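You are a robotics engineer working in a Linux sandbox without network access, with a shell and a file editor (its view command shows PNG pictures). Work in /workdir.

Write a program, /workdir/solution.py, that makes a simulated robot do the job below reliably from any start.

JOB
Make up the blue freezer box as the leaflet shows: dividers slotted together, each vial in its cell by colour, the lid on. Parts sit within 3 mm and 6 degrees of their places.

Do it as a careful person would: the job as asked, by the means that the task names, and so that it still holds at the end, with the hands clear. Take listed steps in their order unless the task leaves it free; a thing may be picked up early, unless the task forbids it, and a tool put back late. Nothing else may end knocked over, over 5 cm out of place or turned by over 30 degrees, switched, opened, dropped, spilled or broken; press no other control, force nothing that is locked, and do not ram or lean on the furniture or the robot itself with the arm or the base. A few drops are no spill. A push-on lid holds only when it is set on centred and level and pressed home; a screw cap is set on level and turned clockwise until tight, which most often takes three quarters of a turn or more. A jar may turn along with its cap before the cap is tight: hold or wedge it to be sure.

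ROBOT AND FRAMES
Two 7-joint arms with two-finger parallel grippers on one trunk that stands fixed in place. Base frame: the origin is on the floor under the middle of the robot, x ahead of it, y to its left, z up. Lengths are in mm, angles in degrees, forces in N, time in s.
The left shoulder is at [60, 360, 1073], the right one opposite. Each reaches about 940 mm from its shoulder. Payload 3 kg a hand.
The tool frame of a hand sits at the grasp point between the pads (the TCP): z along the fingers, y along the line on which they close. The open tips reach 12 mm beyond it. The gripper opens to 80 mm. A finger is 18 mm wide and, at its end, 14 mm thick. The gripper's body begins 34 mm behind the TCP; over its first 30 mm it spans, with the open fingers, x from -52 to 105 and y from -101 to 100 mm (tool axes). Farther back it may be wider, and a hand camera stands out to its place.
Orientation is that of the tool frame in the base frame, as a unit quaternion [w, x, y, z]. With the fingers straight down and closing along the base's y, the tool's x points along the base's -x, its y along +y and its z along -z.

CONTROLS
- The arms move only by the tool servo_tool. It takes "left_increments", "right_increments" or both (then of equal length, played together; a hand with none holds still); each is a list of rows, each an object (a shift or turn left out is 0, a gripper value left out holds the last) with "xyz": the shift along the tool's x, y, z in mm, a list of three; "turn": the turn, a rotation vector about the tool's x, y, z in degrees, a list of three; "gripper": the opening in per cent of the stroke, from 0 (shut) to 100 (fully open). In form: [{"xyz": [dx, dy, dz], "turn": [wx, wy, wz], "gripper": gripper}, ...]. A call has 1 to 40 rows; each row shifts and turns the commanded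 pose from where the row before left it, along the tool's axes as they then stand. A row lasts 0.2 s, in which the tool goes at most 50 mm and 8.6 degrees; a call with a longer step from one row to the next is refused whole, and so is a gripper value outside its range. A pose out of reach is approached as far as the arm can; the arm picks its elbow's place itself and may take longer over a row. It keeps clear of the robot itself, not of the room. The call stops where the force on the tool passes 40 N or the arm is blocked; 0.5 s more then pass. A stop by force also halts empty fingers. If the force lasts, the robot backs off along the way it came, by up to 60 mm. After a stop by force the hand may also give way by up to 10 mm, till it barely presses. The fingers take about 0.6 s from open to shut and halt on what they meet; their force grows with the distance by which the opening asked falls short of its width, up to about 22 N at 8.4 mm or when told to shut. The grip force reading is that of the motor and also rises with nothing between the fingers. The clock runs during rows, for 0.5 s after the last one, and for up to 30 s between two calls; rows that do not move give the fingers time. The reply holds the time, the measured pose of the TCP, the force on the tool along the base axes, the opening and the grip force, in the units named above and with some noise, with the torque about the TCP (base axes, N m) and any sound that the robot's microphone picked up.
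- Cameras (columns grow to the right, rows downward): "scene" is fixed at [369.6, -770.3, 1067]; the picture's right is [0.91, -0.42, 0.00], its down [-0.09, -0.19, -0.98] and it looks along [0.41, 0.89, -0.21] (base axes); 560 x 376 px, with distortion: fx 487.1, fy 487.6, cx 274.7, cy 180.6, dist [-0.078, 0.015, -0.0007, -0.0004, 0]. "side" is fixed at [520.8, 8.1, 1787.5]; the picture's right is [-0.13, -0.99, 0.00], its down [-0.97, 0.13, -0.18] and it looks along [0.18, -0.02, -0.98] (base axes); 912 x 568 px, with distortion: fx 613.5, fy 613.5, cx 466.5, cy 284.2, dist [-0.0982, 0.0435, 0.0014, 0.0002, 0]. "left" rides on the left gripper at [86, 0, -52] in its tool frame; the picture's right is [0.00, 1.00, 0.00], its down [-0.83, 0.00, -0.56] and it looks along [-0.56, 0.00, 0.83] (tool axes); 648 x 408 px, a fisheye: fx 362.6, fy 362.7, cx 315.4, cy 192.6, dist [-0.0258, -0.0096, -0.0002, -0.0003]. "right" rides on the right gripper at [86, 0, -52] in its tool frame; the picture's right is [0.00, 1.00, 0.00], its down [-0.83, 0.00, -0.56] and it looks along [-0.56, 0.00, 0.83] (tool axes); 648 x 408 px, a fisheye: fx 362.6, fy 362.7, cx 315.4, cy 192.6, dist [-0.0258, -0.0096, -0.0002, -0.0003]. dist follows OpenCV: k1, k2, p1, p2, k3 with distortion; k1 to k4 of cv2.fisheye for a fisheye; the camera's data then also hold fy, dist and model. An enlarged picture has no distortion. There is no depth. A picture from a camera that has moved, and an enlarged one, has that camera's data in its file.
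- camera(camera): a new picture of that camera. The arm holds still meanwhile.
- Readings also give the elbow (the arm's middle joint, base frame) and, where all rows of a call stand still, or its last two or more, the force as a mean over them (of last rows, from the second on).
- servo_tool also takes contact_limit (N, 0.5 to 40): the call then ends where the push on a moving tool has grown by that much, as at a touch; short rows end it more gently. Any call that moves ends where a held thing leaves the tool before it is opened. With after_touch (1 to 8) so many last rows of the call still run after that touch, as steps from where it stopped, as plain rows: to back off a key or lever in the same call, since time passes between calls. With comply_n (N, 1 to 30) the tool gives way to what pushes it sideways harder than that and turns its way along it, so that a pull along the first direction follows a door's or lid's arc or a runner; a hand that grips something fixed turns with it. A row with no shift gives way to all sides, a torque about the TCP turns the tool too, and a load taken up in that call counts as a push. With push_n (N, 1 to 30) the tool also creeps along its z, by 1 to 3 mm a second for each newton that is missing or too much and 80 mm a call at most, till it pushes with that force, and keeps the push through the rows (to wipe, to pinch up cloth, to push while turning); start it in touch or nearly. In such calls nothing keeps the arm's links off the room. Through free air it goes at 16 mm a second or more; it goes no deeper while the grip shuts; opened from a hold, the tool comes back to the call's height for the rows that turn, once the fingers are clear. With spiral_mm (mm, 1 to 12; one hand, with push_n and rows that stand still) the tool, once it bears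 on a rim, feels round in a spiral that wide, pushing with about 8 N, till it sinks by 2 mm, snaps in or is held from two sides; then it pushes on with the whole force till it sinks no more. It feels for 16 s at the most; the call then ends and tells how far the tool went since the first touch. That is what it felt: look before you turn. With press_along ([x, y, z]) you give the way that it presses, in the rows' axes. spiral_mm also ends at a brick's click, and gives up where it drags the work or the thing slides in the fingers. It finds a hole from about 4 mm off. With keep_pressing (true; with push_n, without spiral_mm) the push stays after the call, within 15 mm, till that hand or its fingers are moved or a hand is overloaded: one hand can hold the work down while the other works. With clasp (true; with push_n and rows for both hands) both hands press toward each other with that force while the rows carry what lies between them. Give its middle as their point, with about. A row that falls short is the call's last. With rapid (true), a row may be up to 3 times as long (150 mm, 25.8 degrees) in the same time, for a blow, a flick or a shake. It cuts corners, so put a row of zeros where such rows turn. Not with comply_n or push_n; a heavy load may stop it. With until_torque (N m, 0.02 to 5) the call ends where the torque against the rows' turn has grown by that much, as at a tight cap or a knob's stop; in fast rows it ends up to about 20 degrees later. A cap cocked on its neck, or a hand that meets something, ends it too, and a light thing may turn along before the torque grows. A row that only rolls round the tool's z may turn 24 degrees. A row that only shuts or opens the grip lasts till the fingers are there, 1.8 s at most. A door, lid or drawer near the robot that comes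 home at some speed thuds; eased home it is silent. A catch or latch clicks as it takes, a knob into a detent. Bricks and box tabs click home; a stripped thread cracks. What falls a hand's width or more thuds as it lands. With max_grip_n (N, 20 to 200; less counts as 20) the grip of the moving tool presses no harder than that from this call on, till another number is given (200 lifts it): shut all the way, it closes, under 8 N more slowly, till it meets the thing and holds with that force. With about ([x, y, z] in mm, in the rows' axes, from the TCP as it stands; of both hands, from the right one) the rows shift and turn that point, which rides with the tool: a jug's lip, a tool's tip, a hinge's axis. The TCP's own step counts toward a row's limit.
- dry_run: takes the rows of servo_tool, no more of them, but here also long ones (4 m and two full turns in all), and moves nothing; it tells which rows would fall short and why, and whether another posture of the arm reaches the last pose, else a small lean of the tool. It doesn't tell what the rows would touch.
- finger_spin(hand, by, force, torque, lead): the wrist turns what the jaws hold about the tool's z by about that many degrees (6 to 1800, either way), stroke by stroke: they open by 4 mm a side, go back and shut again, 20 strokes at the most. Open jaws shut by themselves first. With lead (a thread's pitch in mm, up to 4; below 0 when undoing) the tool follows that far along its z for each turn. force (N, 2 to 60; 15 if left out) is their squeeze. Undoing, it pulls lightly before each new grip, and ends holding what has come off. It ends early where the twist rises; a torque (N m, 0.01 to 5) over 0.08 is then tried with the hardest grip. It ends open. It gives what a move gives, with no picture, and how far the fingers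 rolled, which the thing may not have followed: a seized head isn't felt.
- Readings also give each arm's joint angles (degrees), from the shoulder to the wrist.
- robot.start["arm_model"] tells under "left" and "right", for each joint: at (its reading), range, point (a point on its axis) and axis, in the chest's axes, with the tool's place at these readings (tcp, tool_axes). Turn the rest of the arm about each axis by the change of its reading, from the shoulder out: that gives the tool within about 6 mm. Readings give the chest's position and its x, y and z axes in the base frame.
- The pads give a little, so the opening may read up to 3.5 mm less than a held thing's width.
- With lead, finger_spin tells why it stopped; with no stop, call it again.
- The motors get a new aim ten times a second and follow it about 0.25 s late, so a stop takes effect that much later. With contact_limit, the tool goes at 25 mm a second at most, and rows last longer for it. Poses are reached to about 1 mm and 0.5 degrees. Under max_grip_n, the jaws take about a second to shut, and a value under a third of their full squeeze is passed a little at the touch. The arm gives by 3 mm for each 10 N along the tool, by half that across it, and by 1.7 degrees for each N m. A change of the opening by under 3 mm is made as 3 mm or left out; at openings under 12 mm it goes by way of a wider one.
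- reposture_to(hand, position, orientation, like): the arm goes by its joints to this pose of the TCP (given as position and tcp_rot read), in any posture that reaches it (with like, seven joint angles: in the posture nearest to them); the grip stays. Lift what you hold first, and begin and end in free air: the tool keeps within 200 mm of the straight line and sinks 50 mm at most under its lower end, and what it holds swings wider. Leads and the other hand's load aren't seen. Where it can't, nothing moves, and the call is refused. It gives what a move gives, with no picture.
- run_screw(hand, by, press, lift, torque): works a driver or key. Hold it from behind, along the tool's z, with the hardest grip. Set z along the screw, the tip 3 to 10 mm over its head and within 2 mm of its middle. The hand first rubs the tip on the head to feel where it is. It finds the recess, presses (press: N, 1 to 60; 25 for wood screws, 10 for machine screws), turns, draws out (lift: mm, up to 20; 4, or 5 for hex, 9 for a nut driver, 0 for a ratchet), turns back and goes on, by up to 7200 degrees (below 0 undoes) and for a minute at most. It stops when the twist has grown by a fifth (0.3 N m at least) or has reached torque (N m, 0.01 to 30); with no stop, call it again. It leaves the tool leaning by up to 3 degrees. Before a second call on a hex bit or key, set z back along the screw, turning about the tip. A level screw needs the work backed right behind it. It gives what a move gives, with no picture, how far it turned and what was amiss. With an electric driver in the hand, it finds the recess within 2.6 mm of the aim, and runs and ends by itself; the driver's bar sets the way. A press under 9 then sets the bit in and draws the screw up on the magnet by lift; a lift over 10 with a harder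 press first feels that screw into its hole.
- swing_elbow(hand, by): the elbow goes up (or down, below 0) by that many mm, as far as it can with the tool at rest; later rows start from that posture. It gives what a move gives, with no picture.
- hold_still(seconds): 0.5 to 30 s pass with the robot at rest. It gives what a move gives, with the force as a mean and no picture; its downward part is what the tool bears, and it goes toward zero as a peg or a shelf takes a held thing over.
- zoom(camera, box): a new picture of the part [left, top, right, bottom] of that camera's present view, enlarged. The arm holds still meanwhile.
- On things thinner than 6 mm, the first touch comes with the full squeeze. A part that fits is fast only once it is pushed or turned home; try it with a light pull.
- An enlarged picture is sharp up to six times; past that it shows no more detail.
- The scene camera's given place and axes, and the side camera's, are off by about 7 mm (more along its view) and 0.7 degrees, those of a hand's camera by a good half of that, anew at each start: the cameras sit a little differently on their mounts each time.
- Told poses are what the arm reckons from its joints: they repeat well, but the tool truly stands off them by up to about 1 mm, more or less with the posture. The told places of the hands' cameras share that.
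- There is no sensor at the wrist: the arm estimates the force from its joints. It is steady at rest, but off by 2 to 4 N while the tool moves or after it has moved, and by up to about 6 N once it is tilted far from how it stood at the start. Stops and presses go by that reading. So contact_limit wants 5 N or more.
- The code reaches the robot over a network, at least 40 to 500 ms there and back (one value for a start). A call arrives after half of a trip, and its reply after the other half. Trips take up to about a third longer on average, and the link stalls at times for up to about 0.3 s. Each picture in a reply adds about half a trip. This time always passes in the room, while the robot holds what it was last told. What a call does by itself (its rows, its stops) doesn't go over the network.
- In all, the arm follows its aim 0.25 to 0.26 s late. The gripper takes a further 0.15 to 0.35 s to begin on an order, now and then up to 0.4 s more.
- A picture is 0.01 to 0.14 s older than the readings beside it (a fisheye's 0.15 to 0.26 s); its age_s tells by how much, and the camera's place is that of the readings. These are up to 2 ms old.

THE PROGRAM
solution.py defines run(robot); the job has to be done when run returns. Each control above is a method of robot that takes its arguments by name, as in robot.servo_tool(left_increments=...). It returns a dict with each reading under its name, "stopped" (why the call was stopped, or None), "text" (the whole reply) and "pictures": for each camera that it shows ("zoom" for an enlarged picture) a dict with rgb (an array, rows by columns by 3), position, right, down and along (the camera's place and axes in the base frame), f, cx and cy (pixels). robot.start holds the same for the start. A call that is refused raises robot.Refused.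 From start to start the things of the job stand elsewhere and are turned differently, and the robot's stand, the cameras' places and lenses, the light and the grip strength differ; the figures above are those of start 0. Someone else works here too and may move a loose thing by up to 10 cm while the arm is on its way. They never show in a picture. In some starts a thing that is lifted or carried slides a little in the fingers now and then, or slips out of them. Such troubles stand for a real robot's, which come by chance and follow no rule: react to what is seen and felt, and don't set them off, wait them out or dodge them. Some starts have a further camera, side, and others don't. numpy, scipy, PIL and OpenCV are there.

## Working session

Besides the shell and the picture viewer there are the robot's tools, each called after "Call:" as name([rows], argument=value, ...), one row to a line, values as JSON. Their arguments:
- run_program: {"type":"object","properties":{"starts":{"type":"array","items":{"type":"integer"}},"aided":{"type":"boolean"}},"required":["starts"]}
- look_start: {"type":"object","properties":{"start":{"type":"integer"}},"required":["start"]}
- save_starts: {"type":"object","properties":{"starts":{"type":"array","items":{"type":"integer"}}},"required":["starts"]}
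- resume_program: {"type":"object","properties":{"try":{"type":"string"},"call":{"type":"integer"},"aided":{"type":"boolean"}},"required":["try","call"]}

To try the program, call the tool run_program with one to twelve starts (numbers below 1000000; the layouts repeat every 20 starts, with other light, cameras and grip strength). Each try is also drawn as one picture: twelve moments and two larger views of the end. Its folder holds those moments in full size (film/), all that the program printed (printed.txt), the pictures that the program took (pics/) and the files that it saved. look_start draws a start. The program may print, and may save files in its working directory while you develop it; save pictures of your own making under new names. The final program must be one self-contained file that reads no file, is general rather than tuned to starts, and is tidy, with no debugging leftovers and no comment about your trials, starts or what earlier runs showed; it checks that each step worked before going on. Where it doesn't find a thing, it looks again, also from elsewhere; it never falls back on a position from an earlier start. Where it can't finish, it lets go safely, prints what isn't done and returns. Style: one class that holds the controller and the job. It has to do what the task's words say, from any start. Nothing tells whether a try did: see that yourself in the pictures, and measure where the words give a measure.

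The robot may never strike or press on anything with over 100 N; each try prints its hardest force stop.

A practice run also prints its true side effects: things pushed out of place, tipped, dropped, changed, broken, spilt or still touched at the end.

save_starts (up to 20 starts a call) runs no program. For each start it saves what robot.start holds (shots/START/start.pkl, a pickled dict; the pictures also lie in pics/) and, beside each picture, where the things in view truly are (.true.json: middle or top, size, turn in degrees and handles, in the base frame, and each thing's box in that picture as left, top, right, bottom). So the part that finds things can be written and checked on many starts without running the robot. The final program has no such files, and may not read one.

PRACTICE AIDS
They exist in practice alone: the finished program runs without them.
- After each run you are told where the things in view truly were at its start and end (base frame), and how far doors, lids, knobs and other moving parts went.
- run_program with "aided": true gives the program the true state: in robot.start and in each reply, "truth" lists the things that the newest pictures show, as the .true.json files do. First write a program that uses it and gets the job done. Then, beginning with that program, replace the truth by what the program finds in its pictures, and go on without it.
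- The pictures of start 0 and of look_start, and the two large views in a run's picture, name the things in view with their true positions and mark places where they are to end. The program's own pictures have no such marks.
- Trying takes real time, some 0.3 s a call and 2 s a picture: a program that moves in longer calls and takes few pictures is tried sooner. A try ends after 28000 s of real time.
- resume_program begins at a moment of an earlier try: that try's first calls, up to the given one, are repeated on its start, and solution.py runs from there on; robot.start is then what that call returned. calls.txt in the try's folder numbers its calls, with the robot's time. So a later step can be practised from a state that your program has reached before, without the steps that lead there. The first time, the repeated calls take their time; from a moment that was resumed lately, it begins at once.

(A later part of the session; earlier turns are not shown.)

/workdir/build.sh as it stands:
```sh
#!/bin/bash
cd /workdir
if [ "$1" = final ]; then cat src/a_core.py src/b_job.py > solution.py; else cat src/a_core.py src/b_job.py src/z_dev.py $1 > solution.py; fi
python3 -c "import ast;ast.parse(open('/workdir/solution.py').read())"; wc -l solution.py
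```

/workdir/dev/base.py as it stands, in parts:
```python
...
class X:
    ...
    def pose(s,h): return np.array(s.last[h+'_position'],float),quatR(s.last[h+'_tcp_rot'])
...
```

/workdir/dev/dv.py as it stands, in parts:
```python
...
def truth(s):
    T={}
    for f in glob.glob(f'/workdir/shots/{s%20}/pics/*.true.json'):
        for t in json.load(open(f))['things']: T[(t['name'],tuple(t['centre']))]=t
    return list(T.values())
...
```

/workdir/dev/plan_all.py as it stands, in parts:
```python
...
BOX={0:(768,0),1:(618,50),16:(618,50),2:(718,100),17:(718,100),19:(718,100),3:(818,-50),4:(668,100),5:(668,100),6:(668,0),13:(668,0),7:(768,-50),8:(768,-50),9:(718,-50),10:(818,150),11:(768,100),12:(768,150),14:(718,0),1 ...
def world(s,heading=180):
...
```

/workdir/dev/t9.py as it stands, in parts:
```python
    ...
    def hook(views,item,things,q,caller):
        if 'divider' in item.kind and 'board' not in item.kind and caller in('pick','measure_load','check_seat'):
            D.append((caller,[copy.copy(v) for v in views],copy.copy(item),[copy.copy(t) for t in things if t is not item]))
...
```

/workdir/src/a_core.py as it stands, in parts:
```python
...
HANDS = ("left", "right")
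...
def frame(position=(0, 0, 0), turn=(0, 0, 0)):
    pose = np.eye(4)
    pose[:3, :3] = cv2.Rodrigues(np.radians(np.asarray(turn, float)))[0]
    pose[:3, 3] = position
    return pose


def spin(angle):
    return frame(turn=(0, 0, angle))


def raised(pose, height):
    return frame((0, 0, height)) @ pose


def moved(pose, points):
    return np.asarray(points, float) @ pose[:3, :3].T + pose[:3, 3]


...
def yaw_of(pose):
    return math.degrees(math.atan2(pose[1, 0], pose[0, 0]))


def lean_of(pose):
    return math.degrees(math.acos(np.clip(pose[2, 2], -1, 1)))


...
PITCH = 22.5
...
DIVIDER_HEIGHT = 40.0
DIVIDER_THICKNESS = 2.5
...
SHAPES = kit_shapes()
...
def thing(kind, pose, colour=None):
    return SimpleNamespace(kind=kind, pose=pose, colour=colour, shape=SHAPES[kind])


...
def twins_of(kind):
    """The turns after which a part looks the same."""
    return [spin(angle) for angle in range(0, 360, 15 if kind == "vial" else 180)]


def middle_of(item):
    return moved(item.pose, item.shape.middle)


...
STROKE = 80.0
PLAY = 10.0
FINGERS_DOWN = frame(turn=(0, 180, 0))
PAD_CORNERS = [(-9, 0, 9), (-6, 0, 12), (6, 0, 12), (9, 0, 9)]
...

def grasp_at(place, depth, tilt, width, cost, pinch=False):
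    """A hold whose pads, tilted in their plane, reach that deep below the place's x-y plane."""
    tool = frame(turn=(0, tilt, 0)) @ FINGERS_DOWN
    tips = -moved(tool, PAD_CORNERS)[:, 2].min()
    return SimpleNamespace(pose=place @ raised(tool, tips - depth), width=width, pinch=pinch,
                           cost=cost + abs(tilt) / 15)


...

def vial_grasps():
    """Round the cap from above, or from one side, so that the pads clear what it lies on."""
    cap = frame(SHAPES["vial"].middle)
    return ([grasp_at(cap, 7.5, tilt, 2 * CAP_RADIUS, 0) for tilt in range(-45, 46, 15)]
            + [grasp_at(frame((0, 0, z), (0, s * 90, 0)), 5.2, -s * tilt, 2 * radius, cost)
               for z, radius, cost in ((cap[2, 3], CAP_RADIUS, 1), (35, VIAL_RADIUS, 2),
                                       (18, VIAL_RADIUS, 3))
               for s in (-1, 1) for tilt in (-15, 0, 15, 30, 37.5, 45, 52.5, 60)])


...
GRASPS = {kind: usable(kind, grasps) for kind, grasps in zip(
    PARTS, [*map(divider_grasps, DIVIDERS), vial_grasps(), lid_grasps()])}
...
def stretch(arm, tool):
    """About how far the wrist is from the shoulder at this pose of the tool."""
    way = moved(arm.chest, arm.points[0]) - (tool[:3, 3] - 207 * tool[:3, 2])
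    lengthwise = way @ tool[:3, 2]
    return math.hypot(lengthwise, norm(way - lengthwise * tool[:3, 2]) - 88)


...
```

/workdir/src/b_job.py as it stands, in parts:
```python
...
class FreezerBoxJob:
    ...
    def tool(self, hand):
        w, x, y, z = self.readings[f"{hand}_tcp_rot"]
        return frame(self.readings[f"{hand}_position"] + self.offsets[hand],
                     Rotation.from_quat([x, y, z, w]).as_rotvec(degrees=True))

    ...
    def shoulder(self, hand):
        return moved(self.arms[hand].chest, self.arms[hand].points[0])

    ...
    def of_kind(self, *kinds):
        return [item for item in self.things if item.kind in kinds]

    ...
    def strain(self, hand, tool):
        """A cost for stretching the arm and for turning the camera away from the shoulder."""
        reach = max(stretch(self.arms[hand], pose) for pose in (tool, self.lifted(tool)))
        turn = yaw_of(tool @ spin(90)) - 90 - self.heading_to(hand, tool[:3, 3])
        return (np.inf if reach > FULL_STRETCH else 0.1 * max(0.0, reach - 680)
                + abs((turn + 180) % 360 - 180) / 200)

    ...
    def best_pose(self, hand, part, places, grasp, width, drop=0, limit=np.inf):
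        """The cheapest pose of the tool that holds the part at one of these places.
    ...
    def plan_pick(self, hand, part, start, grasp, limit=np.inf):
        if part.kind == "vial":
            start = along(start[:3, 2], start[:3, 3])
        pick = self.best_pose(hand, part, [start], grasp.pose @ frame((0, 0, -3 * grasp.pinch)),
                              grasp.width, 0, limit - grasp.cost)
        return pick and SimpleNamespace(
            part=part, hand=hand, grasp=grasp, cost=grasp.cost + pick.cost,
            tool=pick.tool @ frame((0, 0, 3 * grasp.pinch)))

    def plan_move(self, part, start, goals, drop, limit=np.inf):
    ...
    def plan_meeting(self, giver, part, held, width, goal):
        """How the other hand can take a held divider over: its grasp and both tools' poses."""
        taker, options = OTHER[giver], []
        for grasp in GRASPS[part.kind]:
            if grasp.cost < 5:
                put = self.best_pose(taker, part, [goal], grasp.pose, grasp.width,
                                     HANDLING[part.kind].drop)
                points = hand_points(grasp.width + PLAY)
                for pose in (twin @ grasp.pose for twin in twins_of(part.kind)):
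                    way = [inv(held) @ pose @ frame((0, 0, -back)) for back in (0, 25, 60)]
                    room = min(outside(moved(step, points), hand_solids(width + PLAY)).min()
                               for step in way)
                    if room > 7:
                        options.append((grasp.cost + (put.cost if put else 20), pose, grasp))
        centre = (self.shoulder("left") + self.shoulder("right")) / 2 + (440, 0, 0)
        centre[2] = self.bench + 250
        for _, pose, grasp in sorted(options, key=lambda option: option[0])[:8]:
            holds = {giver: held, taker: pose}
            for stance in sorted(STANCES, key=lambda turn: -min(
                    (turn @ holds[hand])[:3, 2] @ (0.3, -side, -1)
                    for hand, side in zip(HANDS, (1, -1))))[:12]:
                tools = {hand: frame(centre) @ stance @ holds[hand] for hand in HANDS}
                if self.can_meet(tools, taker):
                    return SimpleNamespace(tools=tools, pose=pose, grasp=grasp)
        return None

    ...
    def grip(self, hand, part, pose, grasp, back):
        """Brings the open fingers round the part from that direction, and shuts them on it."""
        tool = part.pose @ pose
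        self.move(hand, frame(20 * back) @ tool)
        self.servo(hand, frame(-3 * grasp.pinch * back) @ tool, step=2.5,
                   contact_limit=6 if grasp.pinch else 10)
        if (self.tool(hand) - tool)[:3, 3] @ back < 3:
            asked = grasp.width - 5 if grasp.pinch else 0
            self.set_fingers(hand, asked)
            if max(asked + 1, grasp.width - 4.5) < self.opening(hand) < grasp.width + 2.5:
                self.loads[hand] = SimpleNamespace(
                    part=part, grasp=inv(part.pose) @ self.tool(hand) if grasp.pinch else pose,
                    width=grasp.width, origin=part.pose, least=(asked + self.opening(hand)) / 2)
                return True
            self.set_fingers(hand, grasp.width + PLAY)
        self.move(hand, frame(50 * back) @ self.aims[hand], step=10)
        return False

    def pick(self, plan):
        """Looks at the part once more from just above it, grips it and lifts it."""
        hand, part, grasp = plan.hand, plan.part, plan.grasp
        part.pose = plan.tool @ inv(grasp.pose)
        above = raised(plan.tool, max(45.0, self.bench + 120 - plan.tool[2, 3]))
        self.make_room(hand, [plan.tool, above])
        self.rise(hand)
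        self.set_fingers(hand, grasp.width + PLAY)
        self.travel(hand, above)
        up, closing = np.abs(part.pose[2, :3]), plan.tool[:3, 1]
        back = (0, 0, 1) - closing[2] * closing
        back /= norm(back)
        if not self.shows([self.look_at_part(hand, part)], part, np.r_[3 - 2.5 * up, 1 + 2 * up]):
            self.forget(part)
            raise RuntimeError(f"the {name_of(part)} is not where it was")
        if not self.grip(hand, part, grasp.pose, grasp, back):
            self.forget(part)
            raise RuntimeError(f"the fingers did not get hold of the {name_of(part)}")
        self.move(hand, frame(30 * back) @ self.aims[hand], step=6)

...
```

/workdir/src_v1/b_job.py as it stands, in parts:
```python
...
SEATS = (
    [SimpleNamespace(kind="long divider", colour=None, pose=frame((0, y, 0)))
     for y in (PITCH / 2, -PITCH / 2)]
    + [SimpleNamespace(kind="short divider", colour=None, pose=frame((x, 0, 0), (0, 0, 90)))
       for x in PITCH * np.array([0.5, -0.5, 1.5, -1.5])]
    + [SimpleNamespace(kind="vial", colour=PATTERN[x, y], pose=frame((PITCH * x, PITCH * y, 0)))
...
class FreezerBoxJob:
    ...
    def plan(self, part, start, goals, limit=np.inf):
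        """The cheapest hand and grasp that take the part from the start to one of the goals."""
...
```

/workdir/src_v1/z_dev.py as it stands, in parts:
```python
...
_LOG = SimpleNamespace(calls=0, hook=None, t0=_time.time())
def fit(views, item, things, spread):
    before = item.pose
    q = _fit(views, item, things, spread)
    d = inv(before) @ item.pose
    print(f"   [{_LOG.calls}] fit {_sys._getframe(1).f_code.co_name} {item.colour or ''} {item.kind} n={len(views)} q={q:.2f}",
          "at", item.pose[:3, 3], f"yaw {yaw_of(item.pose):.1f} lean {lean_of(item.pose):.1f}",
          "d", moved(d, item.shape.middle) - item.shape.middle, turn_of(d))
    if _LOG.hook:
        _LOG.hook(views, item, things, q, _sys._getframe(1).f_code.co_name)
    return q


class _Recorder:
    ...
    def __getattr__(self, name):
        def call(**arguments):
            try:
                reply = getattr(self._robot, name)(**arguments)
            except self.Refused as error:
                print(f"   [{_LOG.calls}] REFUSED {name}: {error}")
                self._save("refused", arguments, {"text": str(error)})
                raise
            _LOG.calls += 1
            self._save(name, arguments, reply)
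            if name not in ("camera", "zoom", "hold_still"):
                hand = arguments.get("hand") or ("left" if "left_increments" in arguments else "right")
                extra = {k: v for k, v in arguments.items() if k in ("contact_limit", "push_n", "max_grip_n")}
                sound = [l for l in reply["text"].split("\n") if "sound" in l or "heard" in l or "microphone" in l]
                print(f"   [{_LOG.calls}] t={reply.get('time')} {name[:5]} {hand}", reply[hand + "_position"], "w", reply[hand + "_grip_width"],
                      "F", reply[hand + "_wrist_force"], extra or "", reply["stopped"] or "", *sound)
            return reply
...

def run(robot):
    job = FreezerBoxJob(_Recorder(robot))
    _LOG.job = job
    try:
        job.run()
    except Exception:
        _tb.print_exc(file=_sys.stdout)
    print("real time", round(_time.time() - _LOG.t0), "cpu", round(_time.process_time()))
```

```bash
cd /workdir; python3 - <<'EOF'
p='src/z_dev.py'
s=open(p).read()
i=s.index('def run(robot):')
s=s[:i]+'''def run(robot):
    import contextlib
    job = FreezerBoxJob(_Recorder(robot))
    _LOG.job = job
    live = type(robot).__name__ != "Replay"
    with (open("log.txt", "w", buffering=1) if live else contextlib.nullcontext(_sys.stdout)) as out:
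        with contextlib.redirect_stdout(out):
            try:
                _main(job)
            except Exception:
                _tb.print_exc(file=_sys.stdout)
            print("real", round(_time.time() - _LOG.t0), "cpu", round(_time.process_time()), "sim", job.readings.get("time"))
    if live:
        lines = [l.strip() for l in open("log.txt") if not l.startswith("   [") and not l.startswith(" ")]
        print("\\n".join(lines)[-400:])


def _main(job):
    job.run()
'''
s=s.replace('''sound = [l for l in reply["text"].split("\\n") if "sound" in l or "heard" in l or "microphone" in l]''','''sound = [reply["heard"]] if reply.get("heard") else []''')
s=s.replace('''print(f"   [{_LOG.calls}] fit {_sys._getframe(1).f_code.co_name}''','''caller = _sys._getframe(1)
    while caller.f_code.co_name in ("shows", "best_fit", "<listcomp>"):
        caller = caller.f_back
    print(f"   [{_LOG.calls}] fit {caller.f_code.co_name}''')
s=s.replace('''_LOG.hook(views, item, things, q, _sys._getframe(1).f_code.co_name)''','''_LOG.hook(views, item, things, q, caller.f_code.co_name)''')
open(p,'w').write(s)
EOF
cat src/z_dev.py | head -30; cd dev; cat > t12.py <<'EOF'
from plan_all import *
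import itertools
s=int(sys.argv[1]); job=world(s,heading=float(sys.argv[2]))
for v in job.of_kind('vial'):
    if lean_of(v.pose)>45: break
print(v.colour,middle_of(v),v.pose[:3,2])
seat=[x for x in SEATS if x.kind=='vial' and x.colour==v.colour][0]
for x in SEATS[:6]: job.things.append(thing(x.kind,job.box.pose@x.pose))
goal=job.box.pose@seat.pose
for g in GRASPS['vial']:
  for hand in HANDS:
    p=job.plan_pick(hand,v,v.pose,g)
    if p:
        put=job.best_pose(hand,v,[goal],g.pose,g.width,6)
        print(hand,'grasp at',g.pose[:3,3],'z',g.pose[:3,2],f'c{g.cost:.1f} pick lean {lean_of(p.tool@FINGERS_DOWN):.0f} cost {p.cost:.1f}', put and f'put lean {lean_of(put.tool@FINGERS_DOWN):.0f} gap {put.gap} cost {put.cost:.1f}')
EOF
python3 t12.py 4 180
```

```text
# ================================================================ development harness
import pickle as _pickle, time as _time, traceback as _tb, sys as _sys
np.set_printoptions(precision=2, suppress=True, linewidth=200)
_fit = fit
_LOG = SimpleNamespace(calls=0, hook=None, t0=_time.time())


def fit(views, item, things, spread):
    before = item.pose
    q = _fit(views, item, things, spread)
    d = inv(before) @ item.pose
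    caller = _sys._getframe(1)
    while caller.f_code.co_name in ("shows", "best_fit", "<listcomp>"):
        caller = caller.f_back
    print(f"   [{_LOG.calls}] fit {caller.f_code.co_name} {item.colour or ''} {item.kind} n={len(views)} q={q:.2f}",
          "at", item.pose[:3, 3], f"yaw {yaw_of(item.pose):.1f} lean {lean_of(item.pose):.1f}",
          "d", moved(d, item.shape.middle) - item.shape.middle, turn_of(d))
    if _LOG.hook:
        _LOG.hook(views, item, things, q, caller.f_code.co_name)
    return q


class _Recorder:
    def __init__(self, robot):
        self._robot, self.start, self.Refused = robot, robot.start, robot.Refused
        self._file = None if type(robot).__name__ == "Replay" else open("record.pkl", "wb")
        self._save("start", {}, robot.start)

green [ 493.   -186.    748.42] [-1.    0.    0.02]
left grasp at [-6.8  0.  55. ] z [1. 0. 0.] c1.0 pick lean 1 cost 2.8 None
right grasp at [-6.8  0.  55. ] z [1. 0. 0.] c1.0 pick lean 1 cost 2.9 None
left grasp at [ 6.8  0.  55. ] z [-1.  0. -0.] c1.0 pick lean 1 cost 2.4 None
right grasp at [ 6.8  0.  55. ] z [-1.  0. -0.] c1.0 pick lean 1 cost 2.3 None
left grasp at [-7.94  0.   55.  ] z [ 0.97  0.   -0.26] c2.0 pick lean 14 cost 3.7 None
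right grasp at [-7.94  0.   55.  ] z [ 0.97  0.   -0.26] c2.0 pick lean 14 cost 3.9 None
left grasp at [ 7.94  0.   55.  ] z [-0.97  0.    0.26] c2.0 pick lean 16 cost 3.4 None
right grasp at [ 7.94  0.   55.  ] z [-0.97  0.    0.26] c2.0 pick lean 16 cost 3.2 None
left grasp at [ 7.94  0.   55.  ] z [-0.97  0.   -0.26] c2.0 pick lean 14 cost 3.4 put lean 75 gap 0.0 cost 1.4
right grasp at [ 7.94  0.   55.  ] z [-0.97  0.   -0.26] c2.0 pick lean 14 cost 3.2 put lean 75 gap 0.0 cost 1.4
left grasp at [ 6.8  0.  35. ] z [-1.  0. -0.] c2.0 pick lean 1 cost 3.5 None
right grasp at [ 6.8  0.  35. ] z [-1.  0. -0.] c2.0 pick lean 1 cost 3.4 None
left grasp at [-8.19  0.   55.  ] z [ 0.87  0.   -0.5 ] c3.0 pick lean 29 cost 4.8 put lean 60 gap 0.0 cost 1.5
left grasp at [ 8.19  0.   55.  ] z [-0.87  0.   -0.5 ] c3.0 pick lean 29 cost 4.4 put lean 60 gap 0.0 cost 1.7
left grasp at [-7.94  0.   35.  ] z [ 0.97  0.   -0.26] c3.0 pick lean 14 cost 4.9 None
right grasp at [-7.94  0.   35.  ] z [ 0.97  0.   -0.26] c3.0 pick lean 14 cost 5.0 None
left grasp at [ 7.94  0.   35.  ] z [-0.97  0.   -0.26] c3.0 pick lean 14 cost 4.5 None
right grasp at [ 7.94  0.   35.  ] z [-0.97  0.   -0.26] c3.0 pick lean 14 cost 4.3 None
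left grasp at [ 6.8  0.  18. ] z [-1.  0. -0.] c3.0 pick lean 1 cost 4.7 None
right grasp at [ 6.8  0.  18. ] z [-1.  0. -0.] c3.0 pick lean 1 cost 4.5 None
left grasp at [-7.97  0.   55.  ] z [ 0.79  0.   -0.61] c3.5 pick lean 36 cost 5.3 put lean 53 gap 0.0 cost 1.6
right grasp at [-7.97  0.   55.  ] z [ 0.79  0.   -0.61] c3.5 pick lean 36 cost 5.4 put lean 53 gap 0.0 cost 1.7
left grasp at [-7.53  0.   55.  ] z [ 0.71  0.   -0.71] c4.0 pick lean 44 cost 5.8 put lean 45 gap 0.0 cost 1.6
right grasp at [-7.53  0.   55.  ] z [ 0.71  0.   -0.71] c4.0 pick lean 44 cost 5.9 put lean 45 gap 0.0 cost 1.5
left grasp at [-8.19  0.   35.  ] z [ 0.87  0.   -0.5 ] c4.0 pick lean 29 cost 5.9 None
left grasp at [ 8.19  0.   35.  ] z [-0.87  0.   -0.5 ] c4.0 pick lean 29 cost 5.5 None
left grasp at [-7.94  0.   18.  ] z [ 0.97  0.   -0.26] c4.0 pick lean 14 cost 6.0 None
right grasp at [-7.94  0.   18.  ] z [ 0.97  0.   -0.26] c4.0 pick lean 14 cost 6.2 None
left grasp at [ 7.94  0.   18.  ] z [-0.97  0.   -0.26] c4.0 pick lean 14 cost 5.6 None
right grasp at [ 7.94  0.   18.  ] z [-0.97  0.   -0.26] c4.0 pick lean 14 cost 5.5 None
left grasp at [-7.42  0.   55.  ] z [ 0.61  0.   -0.79] c4.5 pick lean 51 cost 6.7 put lean 38 gap 0.0 cost 1.7
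right grasp at [-7.42  0.   55.  ] z [ 0.61  0.   -0.79] c4.5 pick lean 51 cost 6.8 put lean 38 gap 0.0 cost 1.7
left grasp at [-7.97  0.   35.  ] z [ 0.79  0.   -0.61] c4.5 pick lean 36 cost 6.4 None
left grasp at [-7.53  0.   35.  ] z [ 0.71  0.   -0.71] c5.0 pick lean 44 cost 6.9 None
right grasp at [-7.53  0.   35.  ] z [ 0.71  0.   -0.71] c5.0 pick lean 44 cost 7.1 None
left grasp at [-8.19  0.   18.  ] z [ 0.87  0.   -0.5 ] c5.0 pick lean 29 cost 7.0 None
left grasp at [ 8.19  0.   18.  ] z [-0.87  0.   -0.5 ] c5.0 pick lean 29 cost 6.6 None
left grasp at [-7.42  0.   35.  ] z [ 0.61  0.   -0.79] c5.5 pick lean 51 cost 7.8 None
right grasp at [-7.42  0.   35.  ] z [ 0.61  0.   -0.79] c5.5 pick lean 51 cost 8.0 None
left grasp at [-7.97  0.   18.  ] z [ 0.79  0.   -0.61] c5.5 pick lean 36 cost 7.5 None
left grasp at [-7.53  0.   18.  ] z [ 0.71  0.   -0.71] c6.0 pick lean 44 cost 8.1 None
left grasp at [-7.42  0.   18.  ] z [ 0.61  0.   -0.79] c6.5 pick lean 51 cost 8.9 None
right grasp at [-7.42  0.   18.  ] z [ 0.61  0.   -0.79] c6.5 pick lean 51 cost 9.1 None
```

```bash
cd /workdir; python3 - <<'EOF'
p='src/a_core.py'
s=open(p).read()
s=s.replace("cost=cost + abs(tilt) / 15)","cost=cost + abs(tilt) / 60)")
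open(p,'w').write(s)
p='src/b_job.py'
s=open(p).read()
s=s.replace('''"""A cost for stretching the arm and for turning the camera away from the shoulder."""''','''"""A cost for stretching the arm, tilting the hand and turning its camera away."""''')
s=s.replace('''                + abs((turn + 180) % 360 - 180) / 200)''','''                + (lean_of(tool @ FINGERS_DOWN) / 40) ** 2 + abs((turn + 180) % 360 - 180) / 200)''')
s=s.replace("if grasp.cost < 5:","if grasp.cost < 3:")
open(p,'w').write(s)
EOF
cd dev; cat > t13.py <<'EOF'
from plan_all import *
for s in range(20):
    job=world(s)
    out=[]
    for d in job.of_kind('long divider','short divider'):
        best=min((stretch(job.arms[h],P),h,lean_of(P@FINGERS_DOWN)) for g in GRASPS[d.kind] if g.cost<4.5 for tw in twins_of(d.kind) for P in [d.pose@tw@g.pose] for h in HANDS)
        out.append(f'{best[0]:.0f}')
    b=job.of_kind('divider board')[0]; vb=job.of_kind('vial board')
    print(s,BOX[s],'board',b.pose[:2,3],f'{yaw_of(b.pose):.0f}',' '.join(out), '| vb',[ (v.pose[:2,3],round(yaw_of(v.pose))) for v in vb])
EOF
python3 t13.py
```

```text
0 (768, 0) board [730. 243.] -94 626 664 544 546 584 586 | vb [(array([ 755., -221.]), -88)]
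1 (618, 50) board [584. 285.] -85 467 505 386 393 425 432 | vb [(array([ 607., -154.]), -95)]
2 (718, 100) board [672. 319.] -66 513 550 432 457 470 492 | vb [(array([ 698., -130.]), -90)]
3 (818, -50) board [784. 195.] -74 633 669 550 579 587 615 | vb []
4 (668, 100) board [649. 345.] -76 522 559 440 449 479 488 | vb []
5 (668, 100) board [649. 340.] -82 531 568 450 454 490 493 | vb [(array([ 648., -124.]), -87)]
6 (668, 0) board [629. 236.] -82 504 541 422 437 461 475 | vb [(array([ 663., -232.]), -93)]
7 (768, -50) board [743. 183.] -80 610 647 528 548 566 585 | vb []
8 (768, -50) board [719. 190.] -72 564 599 482 515 518 549 | vb []
9 (718, -50) board [690. 180.] -77 549 585 467 496 505 531 | vb []Traceback (most recent call last):
  File "/workdir/dev/t13.py", line 8, in <module>
    b=job.of_kind('divider board')[0]; vb=job.of_kind('vial board')
      ~~~~~~~~~~~~~~~~~~~~~~~~~~~~^^^
IndexError: list index out of range
```

```bash
cd /workdir/dev; cat > t13.py <<'EOF'
from plan_all import *
for s in (10,11,12,18,3):
    job=world(s)
    out=[]
    for d in job.of_kind('long divider','short divider'):
        best=min((round(stretch(job.arms[h],P)),h,round(lean_of(P@FINGERS_DOWN))) for g in GRASPS[d.kind] if g.cost<7 for tw in twins_of(d.kind) for P in [d.pose@tw@g.pose] for h in HANDS)
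        print(s,BOX[s],d.kind,d.pose[:2,3],round(yaw_of(d.pose)),best)
    print([ (t['name'],t['centre']) for t in truth(s) if 'board' in t['name']])
EOF
python3 t13.py; timeout 500 python3 plan_all.py 10 18 3 4
```

```text
10 (818, 150) long divider [824. 404.] -84 (681, 'left', 0)
10 (818, 150) long divider [861. 407.] -84 (718, 'left', 0)
10 (818, 150) short divider [738. 441.] -84 (600, 'left', 0)
10 (818, 150) short divider [746. 351.] -84 (599, 'left', 15)
10 (818, 150) short divider [777. 444.] -84 (639, 'left', 0)
10 (818, 150) short divider [786. 355.] -84 (639, 'left', 15)
[('vial board', [816.0, -53.0, 755.0])]
11 (768, 100) long divider [773. 358.] -75 (610, 'left', 30)
11 (768, 100) long divider [810. 368.] -75 (648, 'left', 30)
11 (768, 100) short divider [682. 380.] -75 (528, 'left', 15)
11 (768, 100) short divider [706. 293.] -75 (539, 'left', 30)
11 (768, 100) short divider [721. 390.] -75 (568, 'left', 15)
11 (768, 100) short divider [744. 303.] -75 (577, 'left', 30)
[('vial board', [748.0, -138.0, 755.0])]
12 (768, 150) long divider [780. 385.] -90 (637, 'left', 0)
12 (768, 150) long divider [818. 385.] -90 (675, 'left', 0)
12 (768, 150) short divider [698. 430.] -90 (556, 'left', 15)
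12 (768, 150) short divider [698. 340.] -90 (555, 'left', 0)
12 (768, 150) short divider [738. 430.] -90 (596, 'left', 15)
12 (768, 150) short divider [738. 340.] -90 (595, 'left', 0)
[('vial board', [748.0, -80.0, 755.0]), ('divider board', [748.0, 385.0, 751.0])]
18 (818, 50) long divider [832. 296.] -62 (622, 'left', 45)
18 (818, 50) long divider [865. 313.] -62 (656, 'left', 45)
18 (818, 50) short divider [738. 297.] -62 (540, 'left', 45)
18 (818, 50) short divider [780. 218.] -62 (576, 'left', 60)
18 (818, 50) short divider [774. 316.] -62 (577, 'left', 45)
18 (818, 50) short divider [816. 236.] -62 (611, 'left', 60)
[('vial board', [798.0, -180.0, 755.0]), ('divider board', [803.0, 281.0, 751.0])]
3 (818, -50) long divider [815. 204.] -74 (633, 'left', 45)
3 (818, -50) long divider [852. 214.] -74 (669, 'left', 45)
3 (818, -50) short divider [724. 225.] -74 (550, 'left', 45)
3 (818, -50) short divider [748. 138.] -74 (579, 'left', 45)
3 (818, -50) short divider [762. 236.] -74 (587, 'left', 45)
3 (818, -50) short divider [787. 149.] -74 (615, 'left', 45)
[('divider board', [784.0, 195.0, 751.0])]
10 (818, 150) lo:l15/15g0c5.2 lo:NONE sh:l15/15g10c3.7 sh:l15/15g14c4.1 sh:l15/15g14c4.1 sh:l15/15g14c4.1 vi:l15/15g0c0.5 vi:l15/15g0c1.9 vi:l30/30g0c4.2 vi:l15/15g0c0.5 vi:r45/45g0c5.4 vi:l15/15g0c3.4 vi:l30/30g0c3.5 li:RELAY r45/45g0c4.7 10s
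18 (818, 50) lo:l30/30g0c8.4 lo:l30/30g14c7.0 sh:l30/30g8c4.6 sh:l15/15g14c4.5 sh:l30/30g14c5.1 sh:l15/15g14c3.9 vi:l30/30g0c1.7 vi:r30/30g0c4.0 vi:l30/30g0c4.6 vi:l30/30g0c1.9 vi:r30/30g0c1.9 vi:r30/30g0c4.9 vi:r30/30g0c3.5 li:r45/45g0c4.4 13s
3 (818, -50) lo:RELAY l15c2.2(7s) lo:l30/30g14c11.5 sh:l45/45g9c7.2 sh:l30/30g14c6.6 sh:l45/45g14c8.9 sh:l30/30g14c5.8 vi:r30/30g0c1.7 vi:r30/30g0c1.9 vi:r15/15g0c2.7 vi:r30/30g0c2.4 vi:r15/15g0c0.7 vi:r15/15g0c2.1 vi:r15/15g0c1.9 li:r15/15g0c2.3 14s
4 (668, 100) [green lies -105] lo:l0/0g0c2.3 lo:l0/0g14c3.7 sh:l0/0g10c3.2 sh:l0/0g14c3.5 sh:l0/0g14c3.5 sh:l0/0g14c3.5 vi:l0/0g0c0.1 vi:l0/0g0c0.8 vi:r44/45g0c7.7 vi:l0/0g0c0.1 vi:r0/0g0c0.3 vi:l0/0g0c1.3 vi:r0/0g0c0.5 li:r0/0g0c0.6 10s
```

```bash
cd /workdir; python3 - <<'EOF'
p='src/a_core.py'
s=open(p).read()
old=s[s.index("def grasp_at("):s.index("def vial_grasps")]
new='''def grasp_at(place, depth, tilt, width, cost, pinch=False, askew=0):
    """A hold whose pads, tilted in their plane, reach that deep below the place's x-y plane.

    For more reach the pads may come askew: they turn the part to themselves as they shut.
    """
    tool = frame(turn=(0, tilt, 0)) @ FINGERS_DOWN
    tips = -moved(tool, PAD_CORNERS)[:, 2].min()
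    return SimpleNamespace(pose=place @ raised(tool, tips - depth), width=width, pinch=pinch,
                           askew=frame(turn=(askew, 0, 0)), cost=cost + abs(tilt) / 60 + abs(askew))


def divider_grasps(kind):
    """By its faces from any edge, or, to take it up when it lies flat, pinched by two edges."""
    half = SHAPES[kind].solids[0, 1, 0]
    tabs = PITCH * np.arange(-(half // PITCH), half // PITCH + 1)
    tops = [(frame((x, 0, DIVIDER_HEIGHT)), abs(x) / 15) for x in tabs]
    rims = tops + [(frame((x, 0, 0), (0, 180, 0)), 5 + abs(x) / 15) for x in tabs]
    rims += [(frame((s * half, 0, DIVIDER_HEIGHT / 2), (0, s * 90, 0)), 5) for s in (-1, 1)]
    spans = [(x, DIVIDER_HEIGHT / 2, 0, DIVIDER_HEIGHT) for x in tabs]
    spans += [(0, z, 90, 2 * half) for z in (10, 20, 30) if 2 * half + PLAY < STROKE]
    return ([grasp_at(rim, 12, tilt, DIVIDER_THICKNESS, cost)
             for rim, cost in rims for tilt in range(-60, 61, 15)]
            + [grasp_at(rim, 12, tilt, DIVIDER_THICKNESS, cost, askew=askew)
               for rim, cost in tops for tilt in range(-30, 31, 15) for askew in (-8, -4, 4, 8)]
            + [grasp_at(frame((x, 0, z), (90, 0, 0)) @ spin(turn + flip), DIVIDER_THICKNESS / 2,
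                        tilt, width, 7 + abs(tilt) / 8, pinch=True)
               for x, z, turn, width in spans for flip in (0, 180)
               for tilt in (-24, -12, 0, 12, 24)])


'''
s=s.replace(old,new)
open(p,'w').write(s)
p='src/b_job.py'
s=open(p).read()
s=s.replace('''        pick = self.best_pose(hand, part, [start], grasp.pose @ frame((0, 0, -3 * grasp.pinch)),
                              grasp.width, 0, limit - grasp.cost)
        return pick and SimpleNamespace(
            part=part, hand=hand, grasp=grasp, cost=grasp.cost + pick.cost,
            tool=pick.tool @ frame((0, 0, 3 * grasp.pinch)))
''','''        entry = grasp.pose @ grasp.askew @ frame((0, 0, -3 * grasp.pinch))
        pick = self.best_pose(hand, part, [start], entry, grasp.width, 0, limit - grasp.cost)
        return pick and SimpleNamespace(part=part, hand=hand, grasp=grasp, tool=pick.tool,
                                        start=pick.tool @ inv(entry), cost=grasp.cost + pick.cost)
''')
s=s.replace("        part.pose = plan.tool @ inv(grasp.pose)\n","        part.pose = plan.start\n")
s=s.replace("        tool = part.pose @ pose\n","        tool = part.pose @ pose @ grasp.askew\n")
open(p,'w').write(s)
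EOF
cd dev; timeout 500 python3 plan_all.py 10 3 ; cd ..; ./build.sh
```

```text
10 (818, 150) lo:l15/15g0c5.2 lo:l16/15g14c10.9 sh:l15/15g10c3.7 sh:l15/15g14c4.1 sh:l15/15g14c4.1 sh:l15/15g14c4.1 vi:l15/15g0c0.5 vi:l15/15g0c1.9 vi:l30/30g0c4.2 vi:l15/15g0c0.5 vi:r45/45g0c5.4 vi:l15/15g0c3.4 vi:l30/30g0c3.5 li:RELAY r45/45g0c4.7 12s
3 (818, -50) lo:RELAY l15c2.2(10s) lo:l30/30g14c11.5 sh:l45/45g9c7.2 sh:l30/30g14c6.6 sh:l45/45g14c8.9 sh:l30/30g14c5.8 vi:r30/30g0c1.7 vi:r30/30g0c1.9 vi:r15/15g0c2.7 vi:r30/30g0c2.4 vi:r15/15g0c0.7 vi:r15/15g0c2.1 vi:r15/15g0c1.9 li:r15/15g0c2.3 22s
1747 solution.py
```

Call:
run_program(starts=[4,3,10,18], aided=true)

```text
start 4: the program ran to its end; ended at 835 s after 642 calls; force stops 7, the hardest at 44 N; side effects: none; picture: runs/014_start4/film.png
truly, at the start (base frame, mm): long divider middle [680.0, 352.0, 770.0], turned -76.0 degrees; long divider middle [717.0, 362.0, 770.0], turned -76.0 degrees; short divider middle [590.0, 376.0, 770.0], turned -76.0 degrees; short divider middle [612.0, 289.0, 770.0], turned -76.0 degrees; short divider middle [629.0, 386.0, 770.0], turned -76.0 degrees; short divider middle [651.0, 298.0, 770.0], turned -76.0 degrees; red vial middle [607.0, -28.0, 771.0], turned 126.0 degrees; yellow vial middle [582.0, -110.0, 781.0], turned -90.0 degrees; purple vial middle [582.0, -150.0, 781.0], turned -90.0 degrees; green vial middle [517.0, -186.0, 748.0], turned 89.0 degrees; purple vial middle [620.0, -90.0, 781.0], turned -90.0 degrees; red vial middle [620.0, -130.0, 781.0], turned -90.0 degrees; yellow vial middle [620.0, -170.0, 781.0], turned -90.0 degrees; box lid middle [685.0, -114.0, 783.0], turned -90.0 degrees; divider board middle [649.0, 345.0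, 751.0], turned -76.0 degrees; freezer box middle [668.0, 100.0, 775.0], turned -90.0 degrees
truly, at the end (base frame, mm): long divider middle [680.0, 100.0, 782.0], turned -90.0 degrees; long divider middle [657.0, 100.0, 782.0], turned -90.0 degrees; short divider middle [669.0, 66.0, 782.0], turned 0.0 degrees; short divider middle [669.0, 89.0, 782.0], turned 0.0 degrees; short divider middle [669.0, 133.0, 782.0], turned 0.0 degrees; short divider middle [669.0, 111.0, 782.0], turned 0.0 degrees; red vial middle [691.0, 122.0, 793.0], turned 143.0 degrees; yellow vial middle [669.0, 144.0, 793.0], turned -78.0 degrees; purple vial middle [533.0, 62.0, 748.0], turned -118.0 degrees; green vial middle [668.0, 99.0, 793.0], turned -35.0 degrees; purple vial middle [692.0, 75.0, 793.0], turned -100.0 degrees; red vial middle [620.0, -130.0, 781.0], turned -90.0 degrees; yellow vial middle [669.0, 55.0, 793.0], turned -104.0 degrees; box lid middle [685.0, -114.0, 783.0], turned -90.0 degrees; divider board middle [649.0, 345.0, 751.0], turned -76.0 degrees
d on its way.
Trying again: the left hand was stopped on its way.
Trying again: the left hand was stopped on its way.
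Trying again: the left hand was stopped on its way.
Trying again: the purple vial sticks above its seat.
Trying again: the purple vial is not where it was.
Giving up: the purple vial would not go in.
Not in place: purple vial, purple vial, red vial, lid.
real 1386 cpu 147 sim 834.8

start 3: the program ran to its end; ended at 971 s after 724 calls; force stops 0; side effects: none; picture: runs/014_start3/film.png
truly, at the start (base frame, mm): long divider middle [815.0, 204.0, 770.0], turned -74.0 degrees; long divider middle [852.0, 214.0, 770.0], turned -74.0 degrees; short divider middle [724.0, 225.0, 770.0], turned -74.0 degrees; short divider middle [748.0, 138.0, 770.0], turned -74.0 degrees; short divider middle [762.0, 236.0, 770.0], turned -74.0 degrees; short divider middle [787.0, 149.0, 770.0], turned -74.0 degrees; red vial middle [732.0, -220.0, 781.0], turned -90.0 degrees; yellow vial middle [732.0, -260.0, 781.0], turned -90.0 degrees; purple vial middle [732.0, -300.0, 781.0], turned -90.0 degrees; green vial middle [689.0, -350.0, 771.0], turned 121.0 degrees; purple vial middle [730.0, -180.0, 771.0], turned -129.0 degrees; red vial middle [770.0, -280.0, 781.0], turned -90.0 degrees; yellow vial middle [752.0, -374.0, 771.0], turned 96.0 degrees; box lid middle [850.0, -280.0, 783.0], turned -90.0 degrees; divider board middle [784.0, 195.0, 751.0], turned -74.0 degrees; freezer box middle [818.0, -50.0, 775.0], turned -90.0 degrees
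truly, at the end (base frame, mm): long divider middle [830.0, -50.0, 782.0], turned -90.0 degrees; long divider middle [807.0, -51.0, 782.0], turned -90.0 degrees; short divider middle [819.0, -62.0, 782.0], turned 0.0 degrees; short divider middle [819.0, -39.0, 782.0], turned 0.0 degrees; short divider middle [819.0, -84.0, 782.0], turned 0.0 degrees; short divider middle [818.0, -17.0, 782.0], turned 0.0 degrees; red vial middle [796.0, -72.0, 793.0], turned -108.0 degrees; yellow vial middle [819.0, -95.0, 793.0], turned -123.0 degrees; purple vial middle [797.0, -28.0, 793.0], turned -99.0 degrees; green vial middle [819.0, -50.0, 793.0], turned 119.0 degrees; purple vial middle [842.0, -72.0, 793.0], turned 179.0 degrees; red vial middle [841.0, -28.0, 793.0], turned -68.0 degrees; yellow vial middle [819.0, -6.0, 793.0], turned 77.0 degrees; box lid middle [820.0, -51.0, 811.0], turned -90.0 degrees
Trying again: the short divider sticks above its seat.
Trying again: the purple vial is not where it was.
Trying again: the red vial is not where it was.
Trying again: the purple vial is not where it was.
Trying again: the right hand was stopped on its way.
Trying again: the lid slipped from the fingers.
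The freezer box is made up.
real 1465 cpu 70 sim 971.1

start 10: the program ran to its end; ended at 530 s after 436 calls; force stops 0; side effects: none; picture: runs/014_start10/film.png
truly, at the start (base frame, mm): long divider middle [824.0, 404.0, 770.0], turned -84.0 degrees; long divider middle [861.0, 407.0, 770.0], turned -84.0 degrees; short divider middle [738.0, 441.0, 770.0], turned -84.0 degrees; short divider middle [746.0, 351.0, 770.0], turned -84.0 degrees; short divider middle [777.0, 444.0, 770.0], turned -84.0 degrees; short divider middle [786.0, 355.0, 770.0], turned -84.0 degrees; red vial middle [739.0, -6.0, 781.0], turned -79.0 degrees; yellow vial middle [747.0, -46.0, 781.0], turned -79.0 degrees; purple vial middle [755.0, -85.0, 781.0], turned -79.0 degrees; green vial middle [763.0, -124.0, 781.0], turned -79.0 degrees; purple vial middle [780.0, -19.0, 781.0], turned -79.0 degrees; red vial middle [788.0, -58.0, 781.0], turned -79.0 degrees; yellow vial middle [794.0, -152.0, 771.0], turned 170.0 degrees; box lid middle [867.0, -42.0, 783.0], turned -79.0 degrees; vial board middle [816.0, -53.0, 755.0], turned -79.0 degrees
truly, at the end (base frame, mm): long divider middle [829.0, 150.0, 782.0], turned -90.0 degrees; long divider middle [806.0, 150.0, 782.0], turned -90.0 degrees; short divider middle [817.0, 116.0, 782.0], turned -180.0 degrees; short divider middle [817.0, 139.0, 782.0], turned 0.0 degrees; short divider middle [817.0, 184.0, 782.0], turned -180.0 degrees; short divider middle [817.0, 161.0, 782.0], turned 0.0 degrees; red vial middle [840.0, 172.0, 793.0], turned -56.0 degrees; yellow vial middle [747.0, -46.0, 781.0], turned -79.0 degrees; purple vial middle [755.0, -84.0, 781.0], turned -79.0 degrees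; green vial middle [763.0, -124.0, 781.0], turned -79.0 degrees; purple vial middle [780.0, -19.0, 781.0], turned -79.0 degrees; red vial middle [788.0, -58.0, 781.0], turned -79.0 degrees; yellow vial middle [794.0, -152.0, 771.0], turned 170.0 degrees; box lid middle [867.0, -42.0, 783.0], turned -79.0 degrees
gain: the right hand fell short.
Trying again: the right hand fell short.
Trying again: the right hand fell short.
Trying again: the right hand fell short.
Trying again: the right hand fell short.
Trying again: the right hand fell short.
Giving up: the purple vial would not go in.
Not in place: purple vial, green vial, yellow vial, yellow vial, purple vial, red vial, lid.
real 793 cpu 34 sim 530.0

start 18: the program ran to its end; ended at 661 s after 563 calls; force stops 0; side effects: cb short0 is still touched; picture: runs/014_start18/film.png
truly, at the start (base frame, mm): long divider middle [832.0, 296.0, 770.0], turned -62.0 degrees; long divider middle [865.0, 313.0, 770.0], turned -62.0 degrees; short divider middle [738.0, 297.0, 770.0], turned -62.0 degrees; short divider middle [780.0, 218.0, 770.0], turned -62.0 degrees; short divider middle [774.0, 316.0, 770.0], turned -62.0 degrees; short divider middle [816.0, 236.0, 770.0], turned -62.0 degrees; red vial middle [732.0, -120.0, 781.0], turned -90.0 degrees; yellow vial middle [732.0, -160.0, 781.0], turned -90.0 degrees; purple vial middle [732.0, -200.0, 781.0], turned -90.0 degrees; green vial middle [688.0, -222.0, 771.0], turned 8.0 degrees; purple vial middle [770.0, -140.0, 781.0], turned -90.0 degrees; red vial middle [770.0, -180.0, 781.0], turned -90.0 degrees; yellow vial middle [770.0, -220.0, 781.0], turned -90.0 degrees; box lid middle [861.0, -162.0, 783.0], turned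 -81.0 degrees; vial board middle [798.0, -180.0, 755.0], turned -90.0 degrees; divider board middle [803.0, 281.0, 751.0], turned -62.0 degrees
truly, at the end (base frame, mm): long divider middle [830.0, 51.0, 782.0], turned -90.0 degrees; long divider middle [808.0, 50.0, 782.0], turned -90.0 degrees; short divider middle [820.0, 39.0, 846.0], turned 0.0 degrees; short divider middle [780.0, 218.0, 770.0], turned -62.0 degrees; short divider middle [774.0, 316.0, 770.0], turned -62.0 degrees; short divider middle [816.0, 236.0, 770.0], turned -62.0 degrees; red vial middle [732.0, -120.0, 781.0], turned -90.0 degrees; yellow vial middle [732.0, -160.0, 781.0], turned -90.0 degrees; purple vial middle [732.0, -200.0, 781.0], turned -90.0 degrees; green vial middle [688.0, -222.0, 771.0], turned 8.0 degrees; purple vial middle [770.0, -140.0, 781.0], turned -90.0 degrees; red vial middle [770.0, -180.0, 781.0], turned -90.0 degrees; yellow vial middle [770.0, -220.0, 781.0], turned -90.0 degrees; box lid middle [861.0, -162.0, 783.0], turned -81.0 degrees; freezer box middle [819.0, 50.0, 775.0], turned -90.0 degrees; chill block middle [818.0, 50.0, 754.0], turned -90.0 degrees
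 seat.
Trying again: the short divider sticks above its seat.
Trying again: the left hand fell short.
Giving up: no way to bring the short divider to its seat.
Giving up: no place to put the short divider down.
Not in place: short divider, short divider, short divider, short divider, red vial, purple vial, green vial, yellow vial, yellow vial, purple vial, red vial, lid.
real 1193 cpu 40 sim 660.7
```

```bash
cd /workdir; cat > dev/ctx.sh <<'EOF'
#!/bin/bash
# ctx.sh RUN BEFORE [N] : lines before each trouble
grep -n -B$2 -E "^(Trying|Giving|Traceback)" runs/$1*/log.txt | cut -c1-190 | head -${3:-80}
EOF
chmod +x dev/ctx.sh; for r in 4 3 10 18; do echo == $r; grep -n -E "^(Trying|Giving|Traceback)" runs/014_start$r/log.txt | cut -c1-100 | head -12; done; dev/ctx.sh 014_start10 6 30; ls runs/014_start4
```

```text
== 4
336:Trying again: the purple vial is not where it was.
525:Trying again: the left hand fell short.
541:Trying again: the left hand fell short.
552:Trying again: the left hand was stopped on its way.
562:Trying again: the left hand was stopped on its way.
582:Trying again: the left hand was stopped on its way.
592:Trying again: the left hand was stopped on its way.
607:Trying again: the left hand was stopped on its way.
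622:Trying again: the left hand was stopped on its way.
637:Trying again: the left hand was stopped on its way.
691:Trying again: the purple vial sticks above its seat.
704:Trying again: the purple vial is not where it was.
== 3
355:Trying again: the short divider sticks above its seat.
429:Trying again: the purple vial is not where it was.
540:Trying again: the red vial is not where it was.
592:Trying again: the purple vial is not where it was.
698:Trying again: the right hand was stopped on its way.
700:Trying again: the lid slipped from the fingers.
== 10
339:Trying again: the purple vial is not where it was.
345:Trying again: the purple vial is not where it was.
365:Trying again: the purple vial is not where it was.
382:Trying again: the right hand fell short.
389:Trying again: the right hand fell short.
396:Trying again: the right hand fell short.
403:Trying again: the right hand fell short.
410:Trying again: the right hand fell short.
417:Trying again: the right hand fell short.
424:Trying again: the right hand fell short.
431:Trying again: the right hand fell short.
438:Trying again: the right hand fell short.
== 18
232:Trying again: the short divider sticks above its seat.
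300:Trying again: the short divider sticks above its seat.
368:Trying again: the short divider sticks above its seat.
438:Trying again: the short divider sticks above its seat.
519:Trying again: the short divider sticks above its seat.
589:Trying again: the short divider sticks above its seat.
613:Trying again: the left hand fell short.
614:Giving up: no way to bring the short divider to its seat.
615:Giving up: no place to put the short divider down.
333-   [319] t=399.1 repos right [429.8, -413.7, 1070.3] w 79.9 F [0.6, 2.0, 0.0]  
334-   [320] t=399.9 servo left [840.5, 172.6, 929.2] w 28.3 F [0.4, 1.1, 1.7]  
335-   [321] t=400.9 servo left [840.6, 172.9, 930.5] w 28.3 F [-0.1, 1.4, 2.2]  
336-   [322] t=402.3 repos left [779.5, -19.4, 930.2] w 28.3 F [0.9, 1.0, 1.2]  
337-   [323] t=403.7 servo left [780.0, -19.3, 860.9] w 28.3 F [0.9, -1.2, 1.0]  
338-   [325] fit pick purple vial n=1 q=0.66 at [781.76 -19.38 749.09] yaw -52.3 lean 1.6 d [ 0.39 -0.12 -0.09] [-0.11 -0.07  0.  ]
339:Trying again: the purple vial is not where it was.
340-   [326] t=406.5 servo left [779.6, -18.3, 930.0] w 28.3 F [0.5, 0.2, 0.4]  
341-   [327] t=407.5 servo left [779.8, -18.3, 930.3] w 28.3 F [-0.3, -0.6, 0.4]  
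342-   [328] t=408.7 repos left [753.6, -85.7, 930.4] w 28.3 F [-0.1, 0.3, 0.1]  
343-   [329] t=410.1 servo left [754.0, -85.3, 861.1] w 28.3 F [-0.2, -0.8, 2.6]  
344-   [331] fit pick purple vial n=1 q=0.73 at [756.07 -85.99 749.43] yaw -47.7 lean 1.8 d [ 0.26  0.47 -0.02] [-0.2   0.13  0.  ]
345:Trying again: the purple vial is not where it was.
--
359-   [345] fit find_vials purple vial n=4 q=0.81 at [782.3  -19.   749.33] yaw 0.0 lean 2.1 d [ 0.02 -0.2  -0.53] [-0.96 -1.9   0.  ]
360-   [346] t=435.9 repos right [430.0, -414.3, 1070.7] w 79.9 F [1.3, -1.0, 0.8]  
361-   [347] t=437.0 servo left [429.3, 413.8, 1070.5] w 28.3 F [-0.8, -0.4, 1.8]  
362-   [348] t=440.1 repos left [780.1, -18.5, 930.0] w 28.3 F [-0.8, 1.3, 1.1]  
363-   [349] t=441.5 servo left [780.1, -18.1, 861.2] w 28.3 F [-0.5, 0.3, 2.4]  
364-   [351] fit pick purple vial n=1 q=0.70 at [781.53 -19.64 749.24] yaw -56.8 lean 1.9 d [ 0.13 -0.5  -0.08] [-0.51  0.03 -0.  ]
365:Trying again: the purple vial is not where it was.
--
376-   [363] t=460.9 servo left [838.4, 127.1, 910.4] w 16.2 F [0.9, 0.7, 1.6]  
377-   [364] t=461.8 servo left [839.2, 127.7, 906.0] w 16.2 F [-0.9, 0.4, 3.2]  
378-   [364] REFUSED reposture_to: it found no way there; nothing moved
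379-   [365] t=467.9 servo right [690.6, -28.4, 973.6] w 79.9 F [-1.0, -0.7, 1.8]  
380-   [366] t=468.7 servo right [691.3, -27.6, 973.8] w 79.9 F [-0.3, -0.4, 2.0]  
381-   [367] t=469.5 servo right [691.3, -27.6, 973.8] w 79.9 F [-0.3, -0.3, 2.0]  
382:Trying again: the right hand fell short.
383-   [368] t=470.4 servo left [838.9, 127.9, 910.5] w 16.2 F [0.1, 1.5, 0.1]  
calls.txt
film
film.png
log.txt
pics
printed.txt
record.pkl
solution.py
```

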